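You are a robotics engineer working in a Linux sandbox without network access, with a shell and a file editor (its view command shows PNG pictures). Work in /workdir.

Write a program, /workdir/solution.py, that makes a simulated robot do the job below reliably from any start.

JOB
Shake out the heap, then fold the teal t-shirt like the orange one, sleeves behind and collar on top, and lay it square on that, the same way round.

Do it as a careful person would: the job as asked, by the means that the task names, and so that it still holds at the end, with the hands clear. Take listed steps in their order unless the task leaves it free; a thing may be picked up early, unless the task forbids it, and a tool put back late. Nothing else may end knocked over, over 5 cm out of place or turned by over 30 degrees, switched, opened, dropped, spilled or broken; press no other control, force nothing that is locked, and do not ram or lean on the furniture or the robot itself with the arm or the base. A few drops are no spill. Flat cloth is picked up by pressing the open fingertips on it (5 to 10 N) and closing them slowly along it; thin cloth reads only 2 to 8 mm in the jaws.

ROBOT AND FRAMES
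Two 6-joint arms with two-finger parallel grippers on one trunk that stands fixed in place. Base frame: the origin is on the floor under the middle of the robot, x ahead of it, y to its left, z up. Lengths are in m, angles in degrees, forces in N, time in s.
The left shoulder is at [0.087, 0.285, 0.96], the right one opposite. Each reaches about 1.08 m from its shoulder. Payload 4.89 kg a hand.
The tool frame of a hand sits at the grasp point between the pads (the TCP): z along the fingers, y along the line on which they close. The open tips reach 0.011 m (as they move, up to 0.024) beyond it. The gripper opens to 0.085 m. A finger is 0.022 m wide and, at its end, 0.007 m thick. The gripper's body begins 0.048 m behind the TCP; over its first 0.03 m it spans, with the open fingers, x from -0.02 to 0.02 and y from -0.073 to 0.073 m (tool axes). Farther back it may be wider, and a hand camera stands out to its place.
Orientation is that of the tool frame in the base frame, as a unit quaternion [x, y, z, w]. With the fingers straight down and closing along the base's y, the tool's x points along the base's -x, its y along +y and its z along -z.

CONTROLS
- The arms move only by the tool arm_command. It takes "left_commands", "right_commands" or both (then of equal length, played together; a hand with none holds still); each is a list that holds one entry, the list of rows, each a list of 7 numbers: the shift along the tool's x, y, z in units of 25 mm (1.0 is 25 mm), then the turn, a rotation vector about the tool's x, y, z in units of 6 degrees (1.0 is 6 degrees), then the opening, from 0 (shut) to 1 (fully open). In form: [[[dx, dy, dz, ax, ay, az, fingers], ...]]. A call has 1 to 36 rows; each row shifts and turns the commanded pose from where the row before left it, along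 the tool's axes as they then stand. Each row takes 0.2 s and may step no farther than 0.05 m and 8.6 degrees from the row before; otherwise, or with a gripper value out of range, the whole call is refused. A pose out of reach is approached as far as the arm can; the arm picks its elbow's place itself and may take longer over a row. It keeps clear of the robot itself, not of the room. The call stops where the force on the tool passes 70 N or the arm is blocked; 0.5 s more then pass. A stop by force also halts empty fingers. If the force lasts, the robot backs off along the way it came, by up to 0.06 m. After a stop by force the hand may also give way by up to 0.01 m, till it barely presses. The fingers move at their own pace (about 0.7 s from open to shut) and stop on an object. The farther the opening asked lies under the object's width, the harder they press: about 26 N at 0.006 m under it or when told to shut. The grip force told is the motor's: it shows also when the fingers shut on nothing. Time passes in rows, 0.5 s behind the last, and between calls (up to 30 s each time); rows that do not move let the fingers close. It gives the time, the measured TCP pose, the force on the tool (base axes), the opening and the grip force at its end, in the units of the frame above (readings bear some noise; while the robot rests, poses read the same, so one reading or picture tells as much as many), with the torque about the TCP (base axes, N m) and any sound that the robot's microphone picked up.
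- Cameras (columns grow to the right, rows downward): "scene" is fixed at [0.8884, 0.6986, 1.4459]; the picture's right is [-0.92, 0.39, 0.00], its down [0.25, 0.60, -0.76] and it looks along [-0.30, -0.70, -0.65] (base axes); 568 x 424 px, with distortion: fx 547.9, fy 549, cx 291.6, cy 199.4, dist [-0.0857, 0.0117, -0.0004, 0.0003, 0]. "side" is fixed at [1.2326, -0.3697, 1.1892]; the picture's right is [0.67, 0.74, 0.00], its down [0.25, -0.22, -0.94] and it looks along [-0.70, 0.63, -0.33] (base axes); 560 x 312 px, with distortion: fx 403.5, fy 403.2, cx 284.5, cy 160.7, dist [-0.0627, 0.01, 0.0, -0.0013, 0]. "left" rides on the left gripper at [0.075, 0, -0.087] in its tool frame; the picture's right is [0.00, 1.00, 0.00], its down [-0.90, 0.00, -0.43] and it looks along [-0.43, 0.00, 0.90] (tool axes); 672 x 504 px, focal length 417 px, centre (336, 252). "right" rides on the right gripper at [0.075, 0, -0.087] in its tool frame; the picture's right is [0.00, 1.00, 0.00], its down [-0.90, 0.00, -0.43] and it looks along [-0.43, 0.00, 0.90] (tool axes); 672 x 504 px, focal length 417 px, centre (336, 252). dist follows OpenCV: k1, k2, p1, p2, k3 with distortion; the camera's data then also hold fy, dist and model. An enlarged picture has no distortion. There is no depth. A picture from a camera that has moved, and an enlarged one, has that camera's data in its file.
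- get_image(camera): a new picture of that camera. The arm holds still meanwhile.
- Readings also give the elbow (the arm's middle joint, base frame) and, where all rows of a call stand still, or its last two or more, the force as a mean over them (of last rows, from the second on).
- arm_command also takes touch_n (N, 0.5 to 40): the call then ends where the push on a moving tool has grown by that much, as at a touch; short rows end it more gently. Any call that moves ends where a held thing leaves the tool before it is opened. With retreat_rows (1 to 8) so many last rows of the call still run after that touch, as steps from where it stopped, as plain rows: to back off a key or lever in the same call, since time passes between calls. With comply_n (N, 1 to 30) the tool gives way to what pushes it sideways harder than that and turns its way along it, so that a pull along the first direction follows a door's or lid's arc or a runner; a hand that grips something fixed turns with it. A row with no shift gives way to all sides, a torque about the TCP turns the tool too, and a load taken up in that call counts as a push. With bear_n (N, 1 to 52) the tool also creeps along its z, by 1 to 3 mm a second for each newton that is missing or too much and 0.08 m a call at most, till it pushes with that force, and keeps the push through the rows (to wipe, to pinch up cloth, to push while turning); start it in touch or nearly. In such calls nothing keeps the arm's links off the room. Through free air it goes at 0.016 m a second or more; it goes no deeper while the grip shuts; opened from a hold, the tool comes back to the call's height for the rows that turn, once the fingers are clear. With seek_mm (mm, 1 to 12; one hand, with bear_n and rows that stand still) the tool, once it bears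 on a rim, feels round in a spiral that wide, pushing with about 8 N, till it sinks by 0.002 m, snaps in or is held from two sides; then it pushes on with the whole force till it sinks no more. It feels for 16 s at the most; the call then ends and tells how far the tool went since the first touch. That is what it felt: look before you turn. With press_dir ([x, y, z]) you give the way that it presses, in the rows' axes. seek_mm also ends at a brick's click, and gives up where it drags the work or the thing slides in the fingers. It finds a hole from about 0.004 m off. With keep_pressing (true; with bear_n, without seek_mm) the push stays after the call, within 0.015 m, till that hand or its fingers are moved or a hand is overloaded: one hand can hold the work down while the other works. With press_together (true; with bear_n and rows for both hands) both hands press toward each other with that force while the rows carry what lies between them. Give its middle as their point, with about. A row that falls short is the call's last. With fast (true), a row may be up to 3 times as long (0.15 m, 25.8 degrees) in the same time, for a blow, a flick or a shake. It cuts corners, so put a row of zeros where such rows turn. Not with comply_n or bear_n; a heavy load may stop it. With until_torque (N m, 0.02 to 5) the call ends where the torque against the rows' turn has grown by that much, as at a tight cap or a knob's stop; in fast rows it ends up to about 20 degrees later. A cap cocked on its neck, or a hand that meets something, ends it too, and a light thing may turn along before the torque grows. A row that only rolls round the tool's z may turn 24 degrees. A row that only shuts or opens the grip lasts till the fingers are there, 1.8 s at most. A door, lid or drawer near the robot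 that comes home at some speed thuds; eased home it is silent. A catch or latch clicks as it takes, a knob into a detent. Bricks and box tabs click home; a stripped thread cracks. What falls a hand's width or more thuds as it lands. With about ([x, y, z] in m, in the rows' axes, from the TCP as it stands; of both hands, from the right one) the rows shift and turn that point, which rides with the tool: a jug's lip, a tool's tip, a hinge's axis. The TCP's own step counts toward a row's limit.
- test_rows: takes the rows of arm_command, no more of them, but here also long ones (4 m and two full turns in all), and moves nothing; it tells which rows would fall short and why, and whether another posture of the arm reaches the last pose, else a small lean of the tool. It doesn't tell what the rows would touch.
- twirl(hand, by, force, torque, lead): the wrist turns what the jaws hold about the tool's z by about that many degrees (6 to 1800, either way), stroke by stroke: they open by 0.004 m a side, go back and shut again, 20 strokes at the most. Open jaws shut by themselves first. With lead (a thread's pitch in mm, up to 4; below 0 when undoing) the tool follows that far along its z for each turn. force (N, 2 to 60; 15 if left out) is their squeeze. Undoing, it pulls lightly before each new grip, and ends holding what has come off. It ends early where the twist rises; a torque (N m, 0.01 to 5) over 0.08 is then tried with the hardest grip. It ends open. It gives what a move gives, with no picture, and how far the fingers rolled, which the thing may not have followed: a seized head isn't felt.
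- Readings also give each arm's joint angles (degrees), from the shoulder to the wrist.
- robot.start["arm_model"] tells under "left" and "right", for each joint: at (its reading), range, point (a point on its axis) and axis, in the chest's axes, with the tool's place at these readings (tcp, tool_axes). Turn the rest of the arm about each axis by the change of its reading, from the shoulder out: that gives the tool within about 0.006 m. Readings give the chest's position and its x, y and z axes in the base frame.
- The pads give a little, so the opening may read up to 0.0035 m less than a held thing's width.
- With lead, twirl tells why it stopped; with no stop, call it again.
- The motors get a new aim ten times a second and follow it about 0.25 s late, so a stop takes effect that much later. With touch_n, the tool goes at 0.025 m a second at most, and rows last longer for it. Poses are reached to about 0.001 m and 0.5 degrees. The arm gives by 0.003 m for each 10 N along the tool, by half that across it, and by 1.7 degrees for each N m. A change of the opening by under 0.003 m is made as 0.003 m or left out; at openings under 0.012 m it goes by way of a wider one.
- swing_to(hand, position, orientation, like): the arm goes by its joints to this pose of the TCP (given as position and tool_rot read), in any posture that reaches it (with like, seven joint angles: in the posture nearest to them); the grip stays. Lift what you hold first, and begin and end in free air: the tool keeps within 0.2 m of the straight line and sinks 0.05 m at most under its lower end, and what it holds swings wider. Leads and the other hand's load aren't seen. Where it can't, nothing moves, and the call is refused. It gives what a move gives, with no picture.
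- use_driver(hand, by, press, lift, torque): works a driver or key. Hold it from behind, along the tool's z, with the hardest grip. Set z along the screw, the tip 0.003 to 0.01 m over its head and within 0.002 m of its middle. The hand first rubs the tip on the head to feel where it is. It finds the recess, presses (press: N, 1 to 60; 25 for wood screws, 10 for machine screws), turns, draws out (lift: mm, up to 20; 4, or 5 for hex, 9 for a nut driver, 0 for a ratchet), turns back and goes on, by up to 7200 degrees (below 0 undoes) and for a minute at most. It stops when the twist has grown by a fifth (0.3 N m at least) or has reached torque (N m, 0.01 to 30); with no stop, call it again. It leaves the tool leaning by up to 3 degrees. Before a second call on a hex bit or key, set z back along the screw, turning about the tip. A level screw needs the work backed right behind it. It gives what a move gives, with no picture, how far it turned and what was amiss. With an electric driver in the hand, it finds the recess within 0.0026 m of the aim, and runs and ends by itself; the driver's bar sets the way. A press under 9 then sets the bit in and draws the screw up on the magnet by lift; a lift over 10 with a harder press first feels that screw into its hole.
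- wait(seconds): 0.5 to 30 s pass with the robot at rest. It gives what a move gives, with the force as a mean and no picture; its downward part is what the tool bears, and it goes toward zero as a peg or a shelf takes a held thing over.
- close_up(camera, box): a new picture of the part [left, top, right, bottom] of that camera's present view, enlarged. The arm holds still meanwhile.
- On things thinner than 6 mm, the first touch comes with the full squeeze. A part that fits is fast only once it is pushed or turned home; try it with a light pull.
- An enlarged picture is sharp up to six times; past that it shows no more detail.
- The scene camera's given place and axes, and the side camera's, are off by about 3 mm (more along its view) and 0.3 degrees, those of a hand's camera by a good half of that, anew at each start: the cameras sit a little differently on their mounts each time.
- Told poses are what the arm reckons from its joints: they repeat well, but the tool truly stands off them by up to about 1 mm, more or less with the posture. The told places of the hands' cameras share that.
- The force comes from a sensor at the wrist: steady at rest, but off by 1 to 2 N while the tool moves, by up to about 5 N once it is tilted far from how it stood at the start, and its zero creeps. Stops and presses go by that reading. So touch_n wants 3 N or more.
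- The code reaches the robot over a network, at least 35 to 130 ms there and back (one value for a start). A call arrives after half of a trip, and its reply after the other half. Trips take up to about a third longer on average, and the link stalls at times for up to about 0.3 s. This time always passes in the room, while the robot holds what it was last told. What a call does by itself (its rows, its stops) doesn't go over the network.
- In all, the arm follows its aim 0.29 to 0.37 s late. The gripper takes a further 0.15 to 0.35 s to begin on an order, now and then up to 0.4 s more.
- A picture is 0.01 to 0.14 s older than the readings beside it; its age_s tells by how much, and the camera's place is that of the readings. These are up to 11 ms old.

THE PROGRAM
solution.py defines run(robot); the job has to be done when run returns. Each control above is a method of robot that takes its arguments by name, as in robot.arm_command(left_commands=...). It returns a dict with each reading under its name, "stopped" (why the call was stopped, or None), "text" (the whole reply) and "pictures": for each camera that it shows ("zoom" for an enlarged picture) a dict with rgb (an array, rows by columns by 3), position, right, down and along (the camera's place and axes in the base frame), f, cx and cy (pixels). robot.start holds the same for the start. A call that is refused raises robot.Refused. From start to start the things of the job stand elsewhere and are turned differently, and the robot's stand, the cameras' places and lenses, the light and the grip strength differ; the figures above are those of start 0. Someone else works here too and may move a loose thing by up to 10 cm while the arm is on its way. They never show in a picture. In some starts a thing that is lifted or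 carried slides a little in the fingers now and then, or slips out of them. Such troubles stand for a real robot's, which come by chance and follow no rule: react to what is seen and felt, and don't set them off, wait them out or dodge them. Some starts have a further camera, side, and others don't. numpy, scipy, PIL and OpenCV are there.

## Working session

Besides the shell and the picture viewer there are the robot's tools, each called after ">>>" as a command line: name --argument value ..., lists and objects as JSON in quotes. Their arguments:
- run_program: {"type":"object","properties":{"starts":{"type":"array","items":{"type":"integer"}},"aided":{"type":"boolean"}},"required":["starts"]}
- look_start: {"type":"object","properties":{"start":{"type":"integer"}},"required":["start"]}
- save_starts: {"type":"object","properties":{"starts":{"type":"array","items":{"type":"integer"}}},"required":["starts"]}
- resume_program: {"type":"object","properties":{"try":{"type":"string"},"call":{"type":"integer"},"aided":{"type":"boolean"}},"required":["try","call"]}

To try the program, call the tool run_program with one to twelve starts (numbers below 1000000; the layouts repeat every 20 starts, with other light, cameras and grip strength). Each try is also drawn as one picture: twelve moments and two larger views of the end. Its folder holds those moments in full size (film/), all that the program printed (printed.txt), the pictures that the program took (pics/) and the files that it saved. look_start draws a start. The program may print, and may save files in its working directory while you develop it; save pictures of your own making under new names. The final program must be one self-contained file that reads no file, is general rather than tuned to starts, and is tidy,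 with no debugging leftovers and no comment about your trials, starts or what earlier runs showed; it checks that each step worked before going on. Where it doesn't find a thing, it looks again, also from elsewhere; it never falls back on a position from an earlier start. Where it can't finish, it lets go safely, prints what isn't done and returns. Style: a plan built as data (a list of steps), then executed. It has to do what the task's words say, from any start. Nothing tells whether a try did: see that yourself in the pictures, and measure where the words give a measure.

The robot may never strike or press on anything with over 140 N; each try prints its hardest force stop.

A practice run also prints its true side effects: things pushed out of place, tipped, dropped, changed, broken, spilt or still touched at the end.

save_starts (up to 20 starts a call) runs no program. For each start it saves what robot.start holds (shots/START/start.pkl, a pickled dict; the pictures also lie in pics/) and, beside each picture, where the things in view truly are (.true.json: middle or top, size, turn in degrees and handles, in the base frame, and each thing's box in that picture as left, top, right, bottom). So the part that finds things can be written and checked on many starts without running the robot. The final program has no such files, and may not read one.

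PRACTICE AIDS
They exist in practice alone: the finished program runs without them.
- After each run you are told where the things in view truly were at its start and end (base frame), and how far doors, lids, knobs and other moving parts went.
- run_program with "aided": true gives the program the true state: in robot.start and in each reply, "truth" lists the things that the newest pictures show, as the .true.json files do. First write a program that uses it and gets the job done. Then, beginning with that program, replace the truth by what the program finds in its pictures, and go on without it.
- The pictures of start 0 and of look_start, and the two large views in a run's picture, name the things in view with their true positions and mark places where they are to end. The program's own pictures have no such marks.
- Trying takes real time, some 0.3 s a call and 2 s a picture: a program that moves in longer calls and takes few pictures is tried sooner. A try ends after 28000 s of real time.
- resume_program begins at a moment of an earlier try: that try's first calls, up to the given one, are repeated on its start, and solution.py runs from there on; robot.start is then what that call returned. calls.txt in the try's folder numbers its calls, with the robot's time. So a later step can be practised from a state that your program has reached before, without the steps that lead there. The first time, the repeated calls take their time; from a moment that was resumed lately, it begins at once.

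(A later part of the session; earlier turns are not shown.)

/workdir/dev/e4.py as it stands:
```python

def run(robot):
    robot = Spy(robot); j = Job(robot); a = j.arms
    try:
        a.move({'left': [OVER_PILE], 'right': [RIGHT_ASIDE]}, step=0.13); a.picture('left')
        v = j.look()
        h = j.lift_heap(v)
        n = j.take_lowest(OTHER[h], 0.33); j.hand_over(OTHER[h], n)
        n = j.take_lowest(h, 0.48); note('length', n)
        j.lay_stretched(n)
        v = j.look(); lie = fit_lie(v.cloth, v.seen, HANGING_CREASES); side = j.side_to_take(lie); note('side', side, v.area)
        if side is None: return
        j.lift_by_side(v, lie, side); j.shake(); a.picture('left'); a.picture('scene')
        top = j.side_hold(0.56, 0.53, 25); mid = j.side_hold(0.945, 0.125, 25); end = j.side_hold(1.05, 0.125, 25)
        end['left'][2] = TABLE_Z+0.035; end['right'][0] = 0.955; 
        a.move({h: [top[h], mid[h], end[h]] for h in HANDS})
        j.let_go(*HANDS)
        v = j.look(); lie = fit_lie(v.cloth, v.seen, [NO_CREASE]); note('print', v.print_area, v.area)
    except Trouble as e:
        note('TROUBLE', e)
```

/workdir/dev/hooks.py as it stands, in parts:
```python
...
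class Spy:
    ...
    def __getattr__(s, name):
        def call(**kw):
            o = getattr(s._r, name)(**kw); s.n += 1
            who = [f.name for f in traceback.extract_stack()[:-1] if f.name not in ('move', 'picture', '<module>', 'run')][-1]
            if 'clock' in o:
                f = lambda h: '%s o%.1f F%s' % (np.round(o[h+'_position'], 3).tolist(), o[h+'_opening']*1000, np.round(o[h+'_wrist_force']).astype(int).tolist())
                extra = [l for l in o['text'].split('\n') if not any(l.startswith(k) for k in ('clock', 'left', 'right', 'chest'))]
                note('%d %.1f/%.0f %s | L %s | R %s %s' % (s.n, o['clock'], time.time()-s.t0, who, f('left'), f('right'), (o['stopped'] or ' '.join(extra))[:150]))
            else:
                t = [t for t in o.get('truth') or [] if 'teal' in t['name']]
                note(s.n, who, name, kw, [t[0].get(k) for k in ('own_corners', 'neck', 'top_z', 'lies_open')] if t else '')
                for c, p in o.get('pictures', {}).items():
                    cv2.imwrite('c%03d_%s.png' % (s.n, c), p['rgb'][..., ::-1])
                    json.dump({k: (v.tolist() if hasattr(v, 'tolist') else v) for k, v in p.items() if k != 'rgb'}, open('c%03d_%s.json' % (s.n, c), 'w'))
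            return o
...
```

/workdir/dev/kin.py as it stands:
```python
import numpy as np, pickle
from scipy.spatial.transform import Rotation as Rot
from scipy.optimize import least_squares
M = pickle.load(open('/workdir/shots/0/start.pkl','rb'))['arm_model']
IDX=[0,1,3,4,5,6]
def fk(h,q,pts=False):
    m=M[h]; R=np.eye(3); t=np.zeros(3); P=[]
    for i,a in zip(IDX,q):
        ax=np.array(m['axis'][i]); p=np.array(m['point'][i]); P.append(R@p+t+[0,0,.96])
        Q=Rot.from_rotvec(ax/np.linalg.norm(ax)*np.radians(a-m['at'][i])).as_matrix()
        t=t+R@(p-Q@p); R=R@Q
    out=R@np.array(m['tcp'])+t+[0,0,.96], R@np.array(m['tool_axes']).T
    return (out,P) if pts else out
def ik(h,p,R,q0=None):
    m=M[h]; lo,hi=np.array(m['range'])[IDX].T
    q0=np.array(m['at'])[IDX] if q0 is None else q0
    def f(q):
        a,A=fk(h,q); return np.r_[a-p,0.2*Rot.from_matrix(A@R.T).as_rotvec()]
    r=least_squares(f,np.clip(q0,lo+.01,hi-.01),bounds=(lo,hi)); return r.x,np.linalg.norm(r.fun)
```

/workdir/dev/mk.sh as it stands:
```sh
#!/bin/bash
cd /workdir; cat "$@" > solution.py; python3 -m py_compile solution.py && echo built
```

```bash
cd /workdir; cat dev/core.py
```

```text
"""Shake out the heaped teal t-shirt, fold it like the orange one and lay it square on that."""
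from dataclasses import dataclass

import cv2
import numpy as np
from scipy.optimize import minimize
from scipy.spatial.transform import Rotation

# ------------------------------------------------------------------ the robot

HANDS = ('left', 'right')
OTHER = {'left': 'right', 'right': 'left'}
ARM_BASE = {'left': np.array([0.06, 0.42]), 'right': np.array([0.06, -0.42])}
SHOULDER_Z, ARM_OFFSET, ARM_SPAN, WRIST_LINK, TOOL_LENGTH = 0.96, 0.134, 0.808, 0.10, 0.242
CAMERA_IN_TOOL = np.array([0.075, 0.0, -0.087])
FINGERS_DOWN = np.diag([-1.0, 1.0, -1.0])
OPEN = 0.085
KEEP = np.nan


class Trouble(Exception):
    """A step did not work; the text says what was seen or felt."""


def unit(angle):
    return np.array([np.cos(np.radians(angle)), np.sin(np.radians(angle))])


def angle_of(vector):
    return np.degrees(np.arctan2(vector[1], vector[0]))


def wrap(angle, period=360.0):
    return (angle + period / 2) % period - period / 2


def heading(hand, xy):
    return angle_of(np.asarray(xy[:2]) - ARM_BASE[hand])


def pose(xy=(KEEP, KEEP), z=KEEP, yaw=KEEP, lean=(KEEP, KEEP), gap=KEEP):
    """A hand's pose as one vector; what is left out stays as it is.

    yaw: turn about the vertical (at 0 the fingers close along y); lean: a level vector, in
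    degrees, toward which the fingers are then tipped; gap: the opening in m.
    """
    return np.array([xy[0], xy[1], z, yaw, lean[0], lean[1], gap], float)


def axes_of(p):
    tip = Rotation.from_rotvec([p[5], -p[4], 0], degrees=True)
    return (tip * Rotation.from_euler('z', p[3], degrees=True)).as_matrix() @ FINGERS_DOWN


def in_reach(hand, p):
    along = axes_of(p)[:, 2]
    wrist = p[:3] - TOOL_LENGTH * along
    level = wrist[:2] - ARM_BASE[hand]
    distance = max(np.linalg.norm(level), ARM_OFFSET)
    aside = np.degrees(np.arcsin(ARM_OFFSET / distance)) * (1 if hand == 'left' else -1)
    link = np.array([-along[2], along[:2] @ unit(angle_of(level) + aside)])
    joint = np.array([np.sqrt(distance ** 2 - ARM_OFFSET ** 2), wrist[2] - SHOULDER_Z])
    return np.linalg.norm(joint - WRIST_LINK * link / np.linalg.norm(link)) <= ARM_SPAN


def leaned_to_reach(hand, p):
    """The pose, tipped away from the arm's base as little as is needed to get there."""
    q = p.copy()
    while not in_reach(hand, q) and np.linalg.norm(q[4:6]) < 88:
        q[4:6] += 2 * unit(heading(hand, p))
    return q if in_reach(hand, q) or p[2] > SHOULDER_Z else p


def tip_depth(p):
    """How far the lowest fingertip corner lies under the TCP."""
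    up = np.abs(axes_of(p)[2])
    return up @ [0.011, p[6] / 2 + 0.007, 0.024 - 0.013 * (p[6] / OPEN) ** 2]


class Arms:
    """Moves the hands along waypoints given in the base frame."""

    def __init__(self, robot):
        self.robot = robot
        self.readings = robot.start
        self.gap = {h: OPEN if self.opening(h) > 0.015 else 0.0 for h in HANDS}

    def opening(self, hand):
        return self.readings[hand + '_opening']

    def now(self, hand):
        at = np.array(self.readings[hand + '_position'])
        axes = Rotation.from_quat(self.readings[hand + '_tool_rot']).as_matrix()
        lean = np.degrees(np.arccos(np.clip(-axes[2, 2], -1, 1))) * unit(angle_of(axes[:, 2]))
        upright = (axes_of(pose(yaw=0, lean=lean)) @ FINGERS_DOWN).T @ axes
        yaw = heading(hand, at) + wrap(angle_of(-upright[:, 0]) - heading(hand, at))
        return pose(at, at[2], yaw, lean, self.gap[hand])

    def move(self, paths, step=0.048, **options):
        """Runs each hand's waypoints, leg by leg together; a step over 5 cm makes it a fast move."""
        fast = step > 0.05
        legs = max(len(path) for path in paths.values())
        tracks = {h: [self.now(h)] for h in paths}
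        for leg in range(legs):
            goals, rows = {}, 1
            for hand, path in paths.items():
                here, goal = tracks[hand][-1], path[min(leg, len(path) - 1)]
                goal = np.where(np.isnan(goal), here, goal)
                goals[hand] = goal = goal if 'bear_n' in options else leaned_to_reach(hand, goal)
                change = goal - here
                turn = abs(change[3]) + np.linalg.norm(change[4:6])
                rows = max(rows, np.linalg.norm(change[:3]) / step, turn / (22 if fast else 8.3))
            for hand, track in tracks.items():
                track += list(np.linspace(track[-1], goals[hand], int(np.ceil(rows - 1e-6)) + 1)[1:])
        commands = {h + '_commands': self.rows(track) for h, track in tracks.items()}
        if fast:
            options['fast'] = True
        for first in range(0, len(tracks[hand]) - 1, 36):
            part = {name: [rows[first:first + 36]] for name, rows in commands.items()}
            self.readings = self.robot.arm_command(**part, **options)
            if self.readings['stopped']:
                break
        for hand, track in tracks.items():
            self.gap[hand] = track[-1][6]
        return self.readings['stopped']

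    @staticmethod
    def rows(track):
        rows = []
        for a, b in zip(track, track[1:]):
            back = axes_of(a).T
            turn = Rotation.from_matrix(back @ axes_of(b)).as_rotvec(degrees=True)
            row = [*back @ (b[:3] - a[:3]) / 0.025, *turn / 6, np.clip(b[6] / OPEN, 0, 1)]
            rows.append([round(float(x), 5) for x in row])
        return rows

    def picture(self, camera):
        return self.robot.get_image(camera=camera)['pictures'][camera]


# ------------------------------------------------------------------ pictures

CELL = 0.002
MAP_X, MAP_Y = np.arange(0.44, 1.30, CELL), np.arange(-0.34, 0.96, CELL)
FINGER_OUTLINE = np.array([[135, 305], [200, 305], [200, 375], [150, 504], [0, 504], [0, 425]])


def channels(picture):
    return np.moveaxis(cv2.GaussianBlur(picture['rgb'], (3, 3), 0).astype(np.float32) + 2, -1, 0)


def teal_pixels(picture):
    r, g, b = channels(picture)
    return (g > 1.27 * r) & (b > 0.97 * r) & (b > 0.58 * g) & (b < 1.06 * g)


def orange_pixels(picture):
    r, g, b = channels(picture)
    return (r > 1.3 * g) & (g > 1.4 * b) & (r > 50)


def unhidden_pixels(picture):
    """The part of a hand camera's picture that its open fingers leave free."""
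    free = np.ones(picture['rgb'].shape[:2], np.uint8)
    cv2.fillPoly(free, [FINGER_OUTLINE], 0)
    return (free & free[:, ::-1]) > 0


def largest_patch(mask):
    """The largest connected patch, its holes filled."""
    clean = cv2.morphologyEx(mask.astype(np.uint8), cv2.MORPH_OPEN, np.ones((3, 3), np.uint8))
    clean = cv2.morphologyEx(clean, cv2.MORPH_CLOSE, np.ones((3, 3), np.uint8))
    outlines = cv2.findContours(clean, cv2.RETR_EXTERNAL, cv2.CHAIN_APPROX_NONE)[0]
    patch = np.zeros(mask.shape, np.uint8)
    if outlines:
        cv2.drawContours(patch, [max(outlines, key=cv2.contourArea)], 0, 1, cv2.FILLED)
    return patch > 0


def print_pixels(picture, cloth):
    """The chest print: light spots that the cloth surrounds."""
    patch = largest_patch(cloth)
    if not patch.any():
        return patch
    green = channels(picture)[1]
    return patch & ~cloth & (green > 1.2 * np.median(green[patch]))


def sample(picture, mask, points):
    """The mask's value where the picture shows each of the points."""
    ray = points - picture['position']
    depth = np.maximum(ray @ picture['along'], 1e-6)
    x, y = ray @ picture['right'] / depth, ray @ picture['down'] / depth
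    k1, k2 = picture['dist'][:2] if 'dist' in picture else (0, 0)
    r2 = np.minimum(x * x + y * y, 2)
    bend = 1 + k1 * r2 + k2 * r2 * r2
    col = np.floor(picture['cx'] + picture['f'] * x * bend).astype(int)
    row = np.floor(picture['cy'] + picture.get('fy', picture['f']) * y * bend).astype(int)
    inside = (col >= 0) & (col < mask.shape[1]) & (row >= 0) & (row < mask.shape[0])
    return inside & mask[np.where(inside, row, 0), np.where(inside, col, 0)]


def map_of(picture, mask, z):
    """A picture's mask as seen from straight above, for things at the height z."""
    return sample(picture, mask, np.stack(np.broadcast_arrays(MAP_X[:, None], MAP_Y[None], z), -1))


def points_of(top_view):
    rows, cols = np.nonzero(top_view)
    return np.stack([MAP_X[rows], MAP_Y[cols]], 1)


def lowest_tip(pictures, holder):
    """Where hanging cloth can be taken just above its lowest point, from its silhouettes."""
    span = np.arange(-0.18, 0.18, 0.006)
    heights = np.arange(holder[2] - 0.66, holder[2] - 0.12, 0.006)
    points = np.stack(np.meshgrid(holder[0] + span, holder[1] + span, heights), -1).reshape(-1, 3)
    for picture in pictures:
        points = points[sample(picture, largest_patch(teal_pixels(picture)), points)]
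    if len(points) < 30:
        raise Trouble('no cloth hangs from the hand')
    bottom = np.sort(points[:, 2])[2]
    end = points[points[:, 2] <= bottom + 0.007]
    end = end[np.argmin(np.linalg.norm(end - np.median(end, 0), axis=1))]
    near = (np.linalg.norm(points[:, :2] - end[:2], axis=1) < 0.03) & (points[:, 2] < bottom + 0.025)
    return np.append(points[near, :2].mean(0), bottom + 0.022)


# ------------------------------------------------------------------ the shirt's shape

# Half of the shirt's pattern: u across from its middle, v down from the top of its collar.
COLLAR, CUFF_TOP, CUFF_LOW = np.array([0.057, 0.0]), np.array([0.264, 0.130]), np.array([0.208, 0.221])
ARMPIT, HEM = np.array([0.168, 0.210]), np.array([0.150, 0.460])
HALF_PATTERN = np.array([[0, 0.012], COLLAR, CUFF_TOP, CUFF_LOW, ARMPIT, HEM])
PATTERN = np.vstack([HALF_PATTERN, HALF_PATTERN[:0:-1] * [-1, 1]])


def on_side(point, side):
    return np.asarray(point) * [side, 1]


def clipped(polygon, normal, offset):
    """The part of a polygon with point . normal <= offset."""
    past = polygon @ normal - offset
    kept = []
    for i in range(len(polygon)):
        if (past[i - 1] > 0) != (past[i] > 0):
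            kept.append(polygon[i - 1] + (polygon[i] - polygon[i - 1]) * past[i - 1] / (past[i - 1] - past[i]))
        if past[i] <= 0:
            kept.append(polygon[i])
    return np.array(kept).reshape(-1, 2)


@dataclass
class Lie:
    """How the shirt lies on the table: its place, and one crease beyond which it is doubled over."""
    x: float
    y: float
    turn: float
    crease_turn: float = 0.0
    crease_offset: float = 1.0
    misfit: float = 0.0

    def direction(self, uv):
        return uv[0] * unit(self.turn + 90) + uv[1] * unit(self.turn)

    def unfolded(self, uv):
        """Where points of the pattern would be without the crease."""
        return np.asarray(uv) @ np.array([unit(self.turn + 90), unit(self.turn)]) + [self.x, self.y]

    def in_pattern(self, xy):
        return (np.asarray(xy) - [self.x, self.y]) @ np.array([unit(self.turn + 90), unit(self.turn)]).T

    def past_crease(self, uv):
        return np.asarray(uv) @ unit(self.crease_turn) - self.crease_offset

    def place(self, uv):
        past = np.maximum(self.past_crease(uv), 0)
        return self.unfolded(uv - 2 * np.multiply.outer(past, unit(self.crease_turn)))

    def top_view(self, shrink=1):
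        view = np.zeros((len(MAP_X[::shrink]), len(MAP_Y[::shrink])), np.uint8)
        for sign in (1, -1):
            part = clipped(PATTERN, sign * unit(self.crease_turn), sign * self.crease_offset)
            if len(part) > 2:
                cells = (self.place(part) - [MAP_X[0], MAP_Y[0]]) / (CELL * shrink)
                cv2.fillPoly(view, [np.round(cells[:, ::-1] * 16).astype(np.int32)], 1, shift=4)
        return view > 0


def crease_through(a, b):
    """The crease through two points of the pattern that leaves the body's middle in place."""
    turn = angle_of(b - a) + 90
    if (np.array([0, 0.25]) - a) @ unit(turn) > 0:
        turn += 180
    return turn, a @ unit(turn)


NO_CREASE = (0.0, 1.0)
HANGING_CREASES = [crease_through(on_side(cuff, -side), on_side(HEM, side))
                   for cuff in (CUFF_TOP, CUFF_LOW) for side in (1, -1)]
HANGING_CREASES += [crease_through(on_side(CUFF_TOP, -1), CUFF_TOP), NO_CREASE]


def fit_lie(cloth, seen, creases, turns=range(0, 360, 12)):
    """The lie whose outline best matches the cloth's top view."""
    def misfit(values, shrink):
        wrong = (Lie(*values).top_view(shrink) ^ cloth[::shrink, ::shrink]) & seen[::shrink, ::shrink]
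        return np.count_nonzero(wrong) * shrink ** 2 / area

    area, middle = np.count_nonzero(cloth), points_of(cloth).mean(0)
    guesses = []
    for crease in creases:
        model = Lie(1.0, 0.3, 180.0, *crease)
        own_middle = model.in_pattern(points_of(model.top_view()).mean(0))
        tried = [(*middle - Lie(0, 0, turn).unfolded(own_middle), turn, *crease) for turn in turns]
        guesses.append(min((misfit(values, 3), values) for values in tried))
    fits = []
    for _, values in sorted(guesses)[:3]:
        steps = np.diag([0.015, 0.015, 5, 6, 0.015])
        for shrink in (2, 1):
            simplex = np.vstack([values, values + steps * shrink / 2])
            found = minimize(misfit, values, (shrink,), 'Nelder-Mead', options=dict(initial_simplex=simplex, maxfev=170))
            values = found.x
        fits.append(Lie(*values, misfit=found.fun))
    return min(fits, key=lambda lie: lie.misfit)


@dataclass
class View:
    """The teal cloth from above."""
    cloth: np.ndarray
    seen: np.ndarray
    print_area: float

    @classmethod
    def of(cls, picture, z):
        teal = teal_pixels(picture)
        on_table = map_of(picture, teal, z)
        cloth = largest_patch(on_table)
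        chest = map_of(picture, print_pixels(picture, teal), z) & cloth
        return cls(cloth, map_of(picture, unhidden_pixels(picture), z), chest.sum() * CELL ** 2)

    @property
    def area(self):
        return self.cloth.sum() * CELL ** 2

    def corner(self, near, outward, within=0.045):
        """The cloth's outermost point in a direction, close to where a corner is expected."""
        points = points_of(self.cloth)
        points = points[np.linalg.norm(points - near, axis=1) < within]
        if len(points) < 20:
            raise Trouble('a corner of the shirt is not where its outline puts it')
        out = points @ outward
        return points[out > out.max() - 0.004].mean(0)
```

```bash
cd /workdir; cat dev/job.py; echo -----; cat dev/stub.py; echo -----; cat mine/t4.py
```

```text
# ------------------------------------------------------------------ the job

TABLE_Z = 0.74
OVERHEAD = pose((0.655, 0.16), 1.315, 0, (0, 0), OPEN)
OVER_PILE = pose((0.655, 0.56), 1.315, 0, (0, 0), OPEN)
RIGHT_ASIDE = pose((0.55, -0.20), 1.00, 0, (0, 0), OPEN)
HANG_AT = {'left': (0.74, 0.20), 'right': (0.76, 0.05)}
HANG_Z = 1.48
LOOK_FROM = {'left': -60.0, 'right': 75.0}
TAKE_FROM = {'left': -15.0, 'right': 30.0}
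HELD = 0.0007
PINCH_GAP = 0.042


def level_hand(at, z, direction, gap=KEEP, lean=78):
    return pose(at, z, direction, lean * unit(direction), gap)


def watching(target, direction, distance):
    """The pose whose camera faces the target from that level distance."""
    p = level_hand((0, 0), 0, direction, OPEN, 70)
    p[:3] = target - distance * np.append(unit(direction), 0) - axes_of(p) @ CAMERA_IN_TOOL
    return p


def closing_yaw(hand, xy, line):
    """The yaw nearest to the arm's heading at which the fingers close along the line."""
    return heading(hand, xy) + wrap(angle_of(line) - 90 - heading(hand, xy), 180)


class Job:
    def __init__(self, robot):
        self.arms = Arms(robot)
        self.table = TABLE_Z
        self.limit_y = 0.37

    # ---- looking

    def look(self):
        self.arms.move({'left': [OVERHEAD], 'right': [RIGHT_ASIDE]}, step=0.13)
        view = View.of(self.arms.picture('left'), self.table + 0.004)
        if view.area < 0.01:
            raise Trouble('the teal t-shirt is not in view')
        return view

    # ---- taking hold and letting go

    def check_held(self, *hands):
        for hand in hands:
            if self.arms.opening(hand) < HELD:
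                raise Trouble(f'the {hand} hand holds no cloth')

    def pinch(self, spots, thickness=0.004):
        """Presses open fingertips on the cloth and shuts them; spots: hand -> (pose, drift while shutting)."""
        starts = {}
        for hand, (p, _) in spots.items():
            p = leaned_to_reach(hand, np.where(np.isnan(p), pose(z=self.table + 0.03, lean=(0, 0), gap=PINCH_GAP), p))
            p[2] = self.table + thickness + tip_depth(p) + 0.002
            starts[hand] = p
        above = {h: [p + pose((0, 0), 0.07, 0, (0, 0), 0)] for h, p in starts.items()}
        self.arms.move(above, step=0.12)
        self.arms.move({h: [pose(z=p[2] + 0.02), p] for h, p in starts.items()}, step=0.03)
        paths = {}
        for hand, (_, drift) in spots.items():
            p = self.arms.now(hand)
            shutting = [pose(p[:2] + drift * k / 4, gap=p[6] * (1 - k / 4)) for k in range(1, 5)]
            paths[hand] = [p] * 4 + shutting + [pose()] * 3
        self.arms.move(paths, bear_n=7)
        self.check_held(*spots)

    def corner_spot(self, hand, tip, outward):
        """A pinch across a corner of the cloth, a little inside its tip."""
        xy = tip - 0.02 * outward
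        across = unit(angle_of(outward) + 90)
        p = pose(xy, self.table + 0.03, closing_yaw(hand, xy, across), (0, 0), PINCH_GAP)
        if not in_reach(hand, p):
            p[3] = heading(hand, xy)
        return p, -0.005 * outward

    def let_go(self, *hands, gap=0.035):
        rise = [0.002, 0.004, 0.006, 0.008, 0.03, 0.07]
        self.arms.move({h: [pose(z=self.arms.now(h)[2] + dz, gap=gap) for dz in rise] for h in hands})

    def hanging_pose(self, hand):
        return level_hand(HANG_AT[hand], HANG_Z, heading(hand, HANG_AT[hand]), lean=85)

    def lift_heap(self, view):
        """Takes the heap by its top and lets it hang; returns the hand that holds it."""
        points = points_of(view.cloth)
        xy = OVERHEAD[:2] - [0.075, 0] + (points.mean(0) - OVERHEAD[:2] + [0.075, 0]) * 0.93
        hand = 'right' if np.linalg.norm(xy - ARM_BASE['right']) < 1.03 else 'left'
        grip = leaned_to_reach(hand, pose(xy, self.table + 0.085, heading(hand, xy), (0, 0), OPEN))
        before = grip.copy()
        before[:3] -= 0.11 * axes_of(grip)[:, 2]
        self.arms.move({hand: [before], OTHER[hand]: [self.first_watch(OTHER[hand], 0.33)]}, step=0.12)
        self.arms.move({hand: [grip] + self.shutting(grip)})
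        self.check_held(hand)
        self.arms.move({hand: [pose(z=self.table + 0.25), self.hanging_pose(hand)]})
        self.check_held(hand)
        return hand

    @staticmethod
    def shutting(p):
        """Waypoints that shut the fingers, inching on so that no row waits for them."""
        on = np.append(axes_of(p)[:, 2], np.zeros(4)) * 0.001
        return [np.append((p + on * k)[:6], 0) for k in range(1, 6)]

    def first_watch(self, hand, drop):
        return watching(np.append(HANG_AT[OTHER[hand]], HANG_Z - drop), LOOK_FROM[hand], 0.42)

    def take_lowest(self, hand, drop):
        """Takes the lowest tip of the cloth that hangs from the other hand; returns the length between the hands."""
        holder = self.arms.now(OTHER[hand])[:3]
        watch = self.first_watch(hand, drop)
        if np.linalg.norm(self.arms.now(hand)[:3] - watch[:3]) > 0.02:
            self.arms.move({hand: [watch]}, step=0.12)
        first = self.arms.picture(hand)
        rough = holder - [0, 0, holder[2] - lowest_tip([first], holder)[2]]
        self.arms.move({hand: [watching(rough, TAKE_FROM[hand], 0.30)]}, step=0.1)
        tip = lowest_tip([first, self.arms.picture(hand)], holder)
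        grip = leaned_to_reach(hand, level_hand(tip, tip[2], TAKE_FROM[hand], OPEN))
        before = grip.copy()
        before[:3] -= 0.09 * axes_of(grip)[:, 2] + [0, 0, 0.03]
        self.arms.move({hand: [before, grip] + self.shutting(grip)})
        self.check_held(*HANDS)
        return np.linalg.norm(holder - tip)

    def hand_over(self, hand, length):
        """Brings the hands side by side and leaves the cloth hanging from this one."""
        apart = min(0.3, 0.85 * length)
        beside = {h: pose((0.75, 0.12 + s * apart / 2), 1.36) for h, s in zip(HANDS, (1, -1))}
        giver = OTHER[hand]
        back = beside[giver][:2] - 0.10 * unit(self.arms.now(giver)[3])
        opening = [pose(beside[giver][:2] + (back - beside[giver][:2]) * k, gap=OPEN) for k in (0.02, 0.04, 0.06, 0.08, 1)]
        self.arms.move({hand: [beside[hand]], giver: [beside[giver]] + opening})
        self.arms.move({hand: [self.hanging_pose(hand)], giver: [self.first_watch(giver, 0.48)]}, step=0.08)
        self.check_held(hand)

    def lay_stretched(self, length):
        """Stretches the cloth between the hands and lays it on the table, away from the robot."""
        half = 0.485 * length
        middle = min(0.13, self.limit_y - half)
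        paths = {}
        for hand, side in zip(HANDS, (1, -1)):
            y, way = middle + side * half, 10 - 10 * side
            paths[hand] = [pose((0.62, y), self.table + 0.42, way, 50 * unit(way)),
                           pose((0.60, y), self.table + 0.33, way, 40 * unit(way)),
                           pose((0.92, y), self.table + 0.05, way, 25 * unit(way))]
        self.arms.move(paths)
        self.check_held(*HANDS)
        self.let_go(*HANDS, gap=0.045)

    def side_spots(self, view, lie, side):
        spots = {}
        for hand, point, outward in (('left', CUFF_TOP, (0.98, -0.17)), ('right', HEM, (0.7, 0.7))):
            uv = on_side(point, side)
            inner = uv - 0.04 * on_side(outward, side)
            out = unit(angle_of(lie.place(uv) - lie.place(inner)))
            spots[hand] = self.corner_spot(hand, view.corner(lie.place(uv), out), out)
        return spots

    def side_to_take(self, lie):
        """The side whose hem corner the right hand and whose sleeve the left hand can take, or None."""
        fit = []
        for side in (1, -1):
            hem, cuff = on_side(HEM, side), on_side(CUFF_TOP, side)
            free = lie.past_crease(hem) < 0.06 and lie.past_crease(cuff) < 0.1
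            hem, cuff = lie.place(hem), lie.place(cuff)
            far = max(np.linalg.norm(hem - ARM_BASE['right']), np.linalg.norm(cuff - ARM_BASE['left']))
            if free and far < 1.03 and min(hem[0], cuff[0]) > 0.56 and abs(wrap(angle_of(cuff - hem) - 75)) < 90:
                fit.append((far, side))
        return min(fit)[1] if fit else None

    def lift_by_side(self, view, lie, side):
        self.pinch(self.side_spots(view, lie, side))
        hold = self.side_hold(0.76, 0.53)
        self.arms.move({h: [pose(z=self.table + 0.12), hold[h]] for h in HANDS})
        self.check_held(*HANDS)

    def side_hold(self, x, height, lean=10):
        """The poses in which the shirt hangs sideways and square, its sleeve in the left hand."""
        top = self.limit_y - 0.005
        return {'left': pose((x, top - CUFF_TOP[1] - 0.005), self.table + height, 0, (lean, 0)),
                'right': pose((x, top - HEM[1] + 0.018), self.table + height - (CUFF_TOP[0] - HEM[0] - 0.005), 0, (lean, 0))}

    def shake(self):
        hold = {h: self.arms.now(h) for h in HANDS}
        flicks = [(0.05, 0.03), (-0.04, -0.02), (0.05, 0.03), (-0.04, -0.02), (0, 0), (0, 0), (0, 0), (0, 0)]
        self.arms.move({h: [p + pose((dx, 0), dz - 0.03, 0, (0, 0), 0) for dx, dz in flicks] for h, p in hold.items()}, step=0.14)
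        self.check_held(*HANDS)

-----
"""kinematic stub: checks row limits, reach and joint ranges"""
import numpy as np, pickle, sys
sys.path.insert(0,'/workdir/dev')
from scipy.spatial.transform import Rotation as Rot
import kin
class Stub:
    class Refused(Exception): pass
    def __init__(s, pics, start=0):
        s.start=pickle.load(open(f'/workdir/shots/{start}/start.pkl','rb')); s.r=dict(s.start); s.pics=pics; s.t=0
        s.q={h:np.array(s.start[h+'_joint angles'])[kin.IDX] for h in('left','right')}
    def arm_command(s,**kw):
        fast=kw.get('fast'); segs={}
        n=max(len(kw.get(h+'_commands',[[]])[0]) for h in('left','right'))
        for i in range(n):
          for h in('left','right'):
            p=np.array(s.r[h+'_position']); R=Rot.from_quat(s.r[h+'_tool_rot']).as_matrix()
            if h+'_commands' in kw:
                rows=kw[h+'_commands'][0]; assert len(rows)==n<=36; row=np.array(rows[i]); assert np.isfinite(row).all()
                assert np.linalg.norm(row[:3])*.025<=(.15 if fast else .05)+1e-6 and np.linalg.norm(row[3:6])*6<=(25.8 if fast else 8.6),row
                p=p+R@row[:3]*.025; R=R@Rot.from_rotvec(row[3:6]*6,degrees=True).as_matrix()
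                q,e=kin.ik(h,p,R,s.q[h])
                if e>2e-3: print('   !! reach',h,i,p.round(3),round(e,4),q.round())
                if np.abs(q-s.q[h]).max()>40: print('   !! jump',h,i,p.round(3),(q-s.q[h]).round())
                s.q[h]=q; s.r[h+'_position']=p.tolist(); s.r[h+'_tool_rot']=Rot.from_matrix(R).as_quat().tolist(); s.r[h+'_opening']=max(row[6]*.085,.003)
                cam=p+R@[.075,0,-.087]
                if cam[2]<.775 and cam[0]>.56: print('   !! camera low',h,cam.round(3))
            P=kin.fk(h,s.q[h],True)[1]
            L=[(P[2],P[3],.045),(P[3],P[4],.05),(P[4],P[5]+(P[5]-p)/np.linalg.norm(P[5]-p)*.1,.048),(p-R[:,2]*.085,p-R[:,2]*.28,.045),(p+R@[0,-.03,-.05],p+R@[0,.03,-.05],.025),(p+R@[.075,0,-.087],p+R@[.06,0,-.1],.028),(p,p-R[:,2]*.05,.015)]
            segs[h]=[(np.linspace(a,b,8),r) for a,b,r in L]
          d=min((np.linalg.norm(a[:,None]-b[None],axis=2).min()-ra-rb,i1,i2) for i1,(a,ra) in enumerate(segs['left']) for i2,(b,rb) in enumerate(segs['right']))
          if d[0]<.03: print('   !! arms near',i,round(d[0],3),d[1:],np.round(s.r['left_position'],2),np.round(s.r['right_position'],2))
        s.t+=n*.2+.6; s.r.update(clock=s.t,stopped=None,text=''); return dict(s.r)
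    def get_image(s,camera): return {'pictures':{camera:s.pics(camera,s)}}
-----
import sys,os; sys.path.insert(0,'/workdir/dev'); os.makedirs('/tmp/t',exist_ok=True); os.chdir('/tmp/t')
import stub,geo,numpy as np
G={}; exec(open('/workdir/solution.py').read(),G); G['_log']=sys.stdout
P=geo.load('/workdir/runs/005_start0/pics/029_right.png')
tips=iter([[.76,.05,1.2],[.8,.1,1.2],[.74,.2,1.0],[.72,.18,.98]])
G['lowest_tip']=lambda p,h: np.array(next(tips))
lies=iter([G['Lie'](.76,.33,-54,*G['HANGING_CREASES'][1]),G['Lie'](.81,.37,-90)])
class V(G['View']):
    k=0
    @classmethod
    def of(c,p,z):
        V.k+=1
        m=np.zeros((len(G['MAP_X']),len(G['MAP_Y'])),bool)
        if V.k==1: m[130:230,240:340]=1
        else: V.lie=next(lies); m=V.lie.top_view()
        return c(m,m|True,0)
G['View']=V
G['run'](stub.Stub(lambda c,s:P))
```

```bash
cd /workdir; sed -i "s/if f.name not in ('move', 'picture', '<module>', 'run')\]/if f.name not in ('move', 'picture', '<module>')]/" dev/hooks.py; dev/mk.sh dev/core.py dev/job.py dev/hooks.py dev/e4.py; time python3 mine/t4.py | cut -c1-150
```

```text
built
1 1.2/0 run | L [0.655, 0.56, 1.315] o85.0 F[0, 0, 0] | R [0.55, -0.2, 1.0] o85.0 F[0, 0, 0] 
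2 run get_image {'camera': 'left'} 
3 2.6/0 look | L [0.655, 0.16, 1.315] o85.0 F[0, 0, 0] | R [0.55, -0.2, 1.0] o85.0 F[0, 0, 0] 
4 look get_image {'camera': 'left'} 
5 4.4/0 lift_heap | L [0.604, 0.321, 1.191] o85.0 F[0, 0, 0] | R [0.761, 0.213, 0.931] o85.0 F[0, 0, 0] 
6 6.6/0 lift_heap | L [0.604, 0.321, 1.191] o85.0 F[0, 0, 0] | R [0.785, 0.234, 0.82] o3.0 F[0, 0, 0] 
7 10.2/0 lift_heap | L [0.604, 0.321, 1.191] o85.0 F[0, 0, 0] | R [0.76, 0.05, 1.48] o3.0 F[0, 0, 0] 
8 take_lowest get_image {'camera': 'left'} 
9 11.8/0 take_lowest | L [0.574, 0.1, 1.241] o85.0 F[0, 0, 0] | R [0.76, 0.05, 1.48] o3.0 F[0, 0, 0] 
10 take_lowest get_image {'camera': 'left'} 
11 14.6/1 take_lowest | L [0.805, 0.099, 1.199] o3.0 F[0, 0, 0] | R [0.76, 0.05, 1.48] o3.0 F[0, 0, 0] 
12 17.4/1 hand_over | L [0.75, 0.242, 1.36] o3.0 F[0, 0, 0] | R [0.667, -0.058, 1.36] o85.0 F[0, 0, 0] 
13 19.0/1 hand_over | L [0.74, 0.2, 1.48] o3.0 F[0, 0, 0] | R [0.659, -0.102, 1.041] o85.0 F[0, 0, 0] 
14 take_lowest get_image {'camera': 'right'} 
15 20.6/1 take_lowest | L [0.74, 0.2, 1.48] o3.0 F[0, 0, 0] | R [0.573, 0.104, 1.041] o85.0 F[0, 0, 0] 
16 take_lowest get_image {'camera': 'right'} 
17 23.2/1 take_lowest | L [0.74, 0.2, 1.48] o3.0 F[0, 0, 0] | R [0.724, 0.182, 0.979] o3.0 F[0, 0, 0] 
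length 0.5007995231874448
18 27.6/1 lay_stretched | L [0.92, 0.37, 0.79] o3.0 F[0, 0, 0] | R [0.92, -0.116, 0.79] o3.0 F[0, 0, 0] 
19 29.4/1 let_go | L [0.92, 0.37, 0.86] o45.0 F[0, 0, 0] | R [0.92, -0.116, 0.86] o45.0 F[0, 0, 0] 
20 31.0/1 look | L [0.655, 0.16, 1.315] o85.0 F[0, 0, 0] | R [0.55, -0.2, 1.0] o85.0 F[0, 0, 0] 
21 look get_image {'camera': 'left'} 
    fit_lie [0.76, 0.33, 305.995, 411.4, 0.267, 0.001]
side -1 0.120444
22 32.6/2 pinch | L [0.642, 0.08, 0.837] o42.0 F[0, 0, 0] | R [0.912, -0.108, 0.837] o42.0 F[0, 0, 0] 
23 33.8/2 pinch | L [0.642, 0.08, 0.767] o42.0 F[0, 0, 0] | R [0.912, -0.108, 0.767] o42.0 F[0, 0, 0] 
24 36.6/2 pinch | L [0.646, 0.082, 0.767] o3.0 F[0, 0, 0] | R [0.913, -0.103, 0.767] o3.0 F[0, 0, 0] 
25 39.8/2 lift_by_side | L [0.76, 0.23, 1.27] o3.0 F[0, 0, 0] | R [0.76, -0.077, 1.161] o3.0 F[0, 0, 0] 
26 42.0/2 shake | L [0.76, 0.23, 1.24] o3.0 F[0, 0, 0] | R [0.76, -0.077, 1.131] o3.0 F[0, 0, 0] 
27 run get_image {'camera': 'left'} 
28 run get_image {'camera': 'scene'} 
29 46.6/2 run | L [1.05, 0.23, 0.775] o3.0 F[0, 0, 0] | R [0.955, -0.077, 0.756] o3.0 F[0, 0, 0] 
30 48.4/2 let_go | L [1.05, 0.23, 0.845] o35.0 F[0, 0, 0] | R [0.955, -0.077, 0.826] o35.0 F[0, 0, 0] 
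31 50.0/2 look | L [0.655, 0.16, 1.315] o85.0 F[0, 0, 0] | R [0.55, -0.2, 1.0] o85.0 F[0, 0, 0] 
32 look get_image {'camera': 'left'} 
    fit_lie [0.811, 0.37, 269.854, 4.576, 0.989, 0.001]
print 0 0.160848
real	0m2.984s
user	0m3.036s
sys	0m0.064s
```

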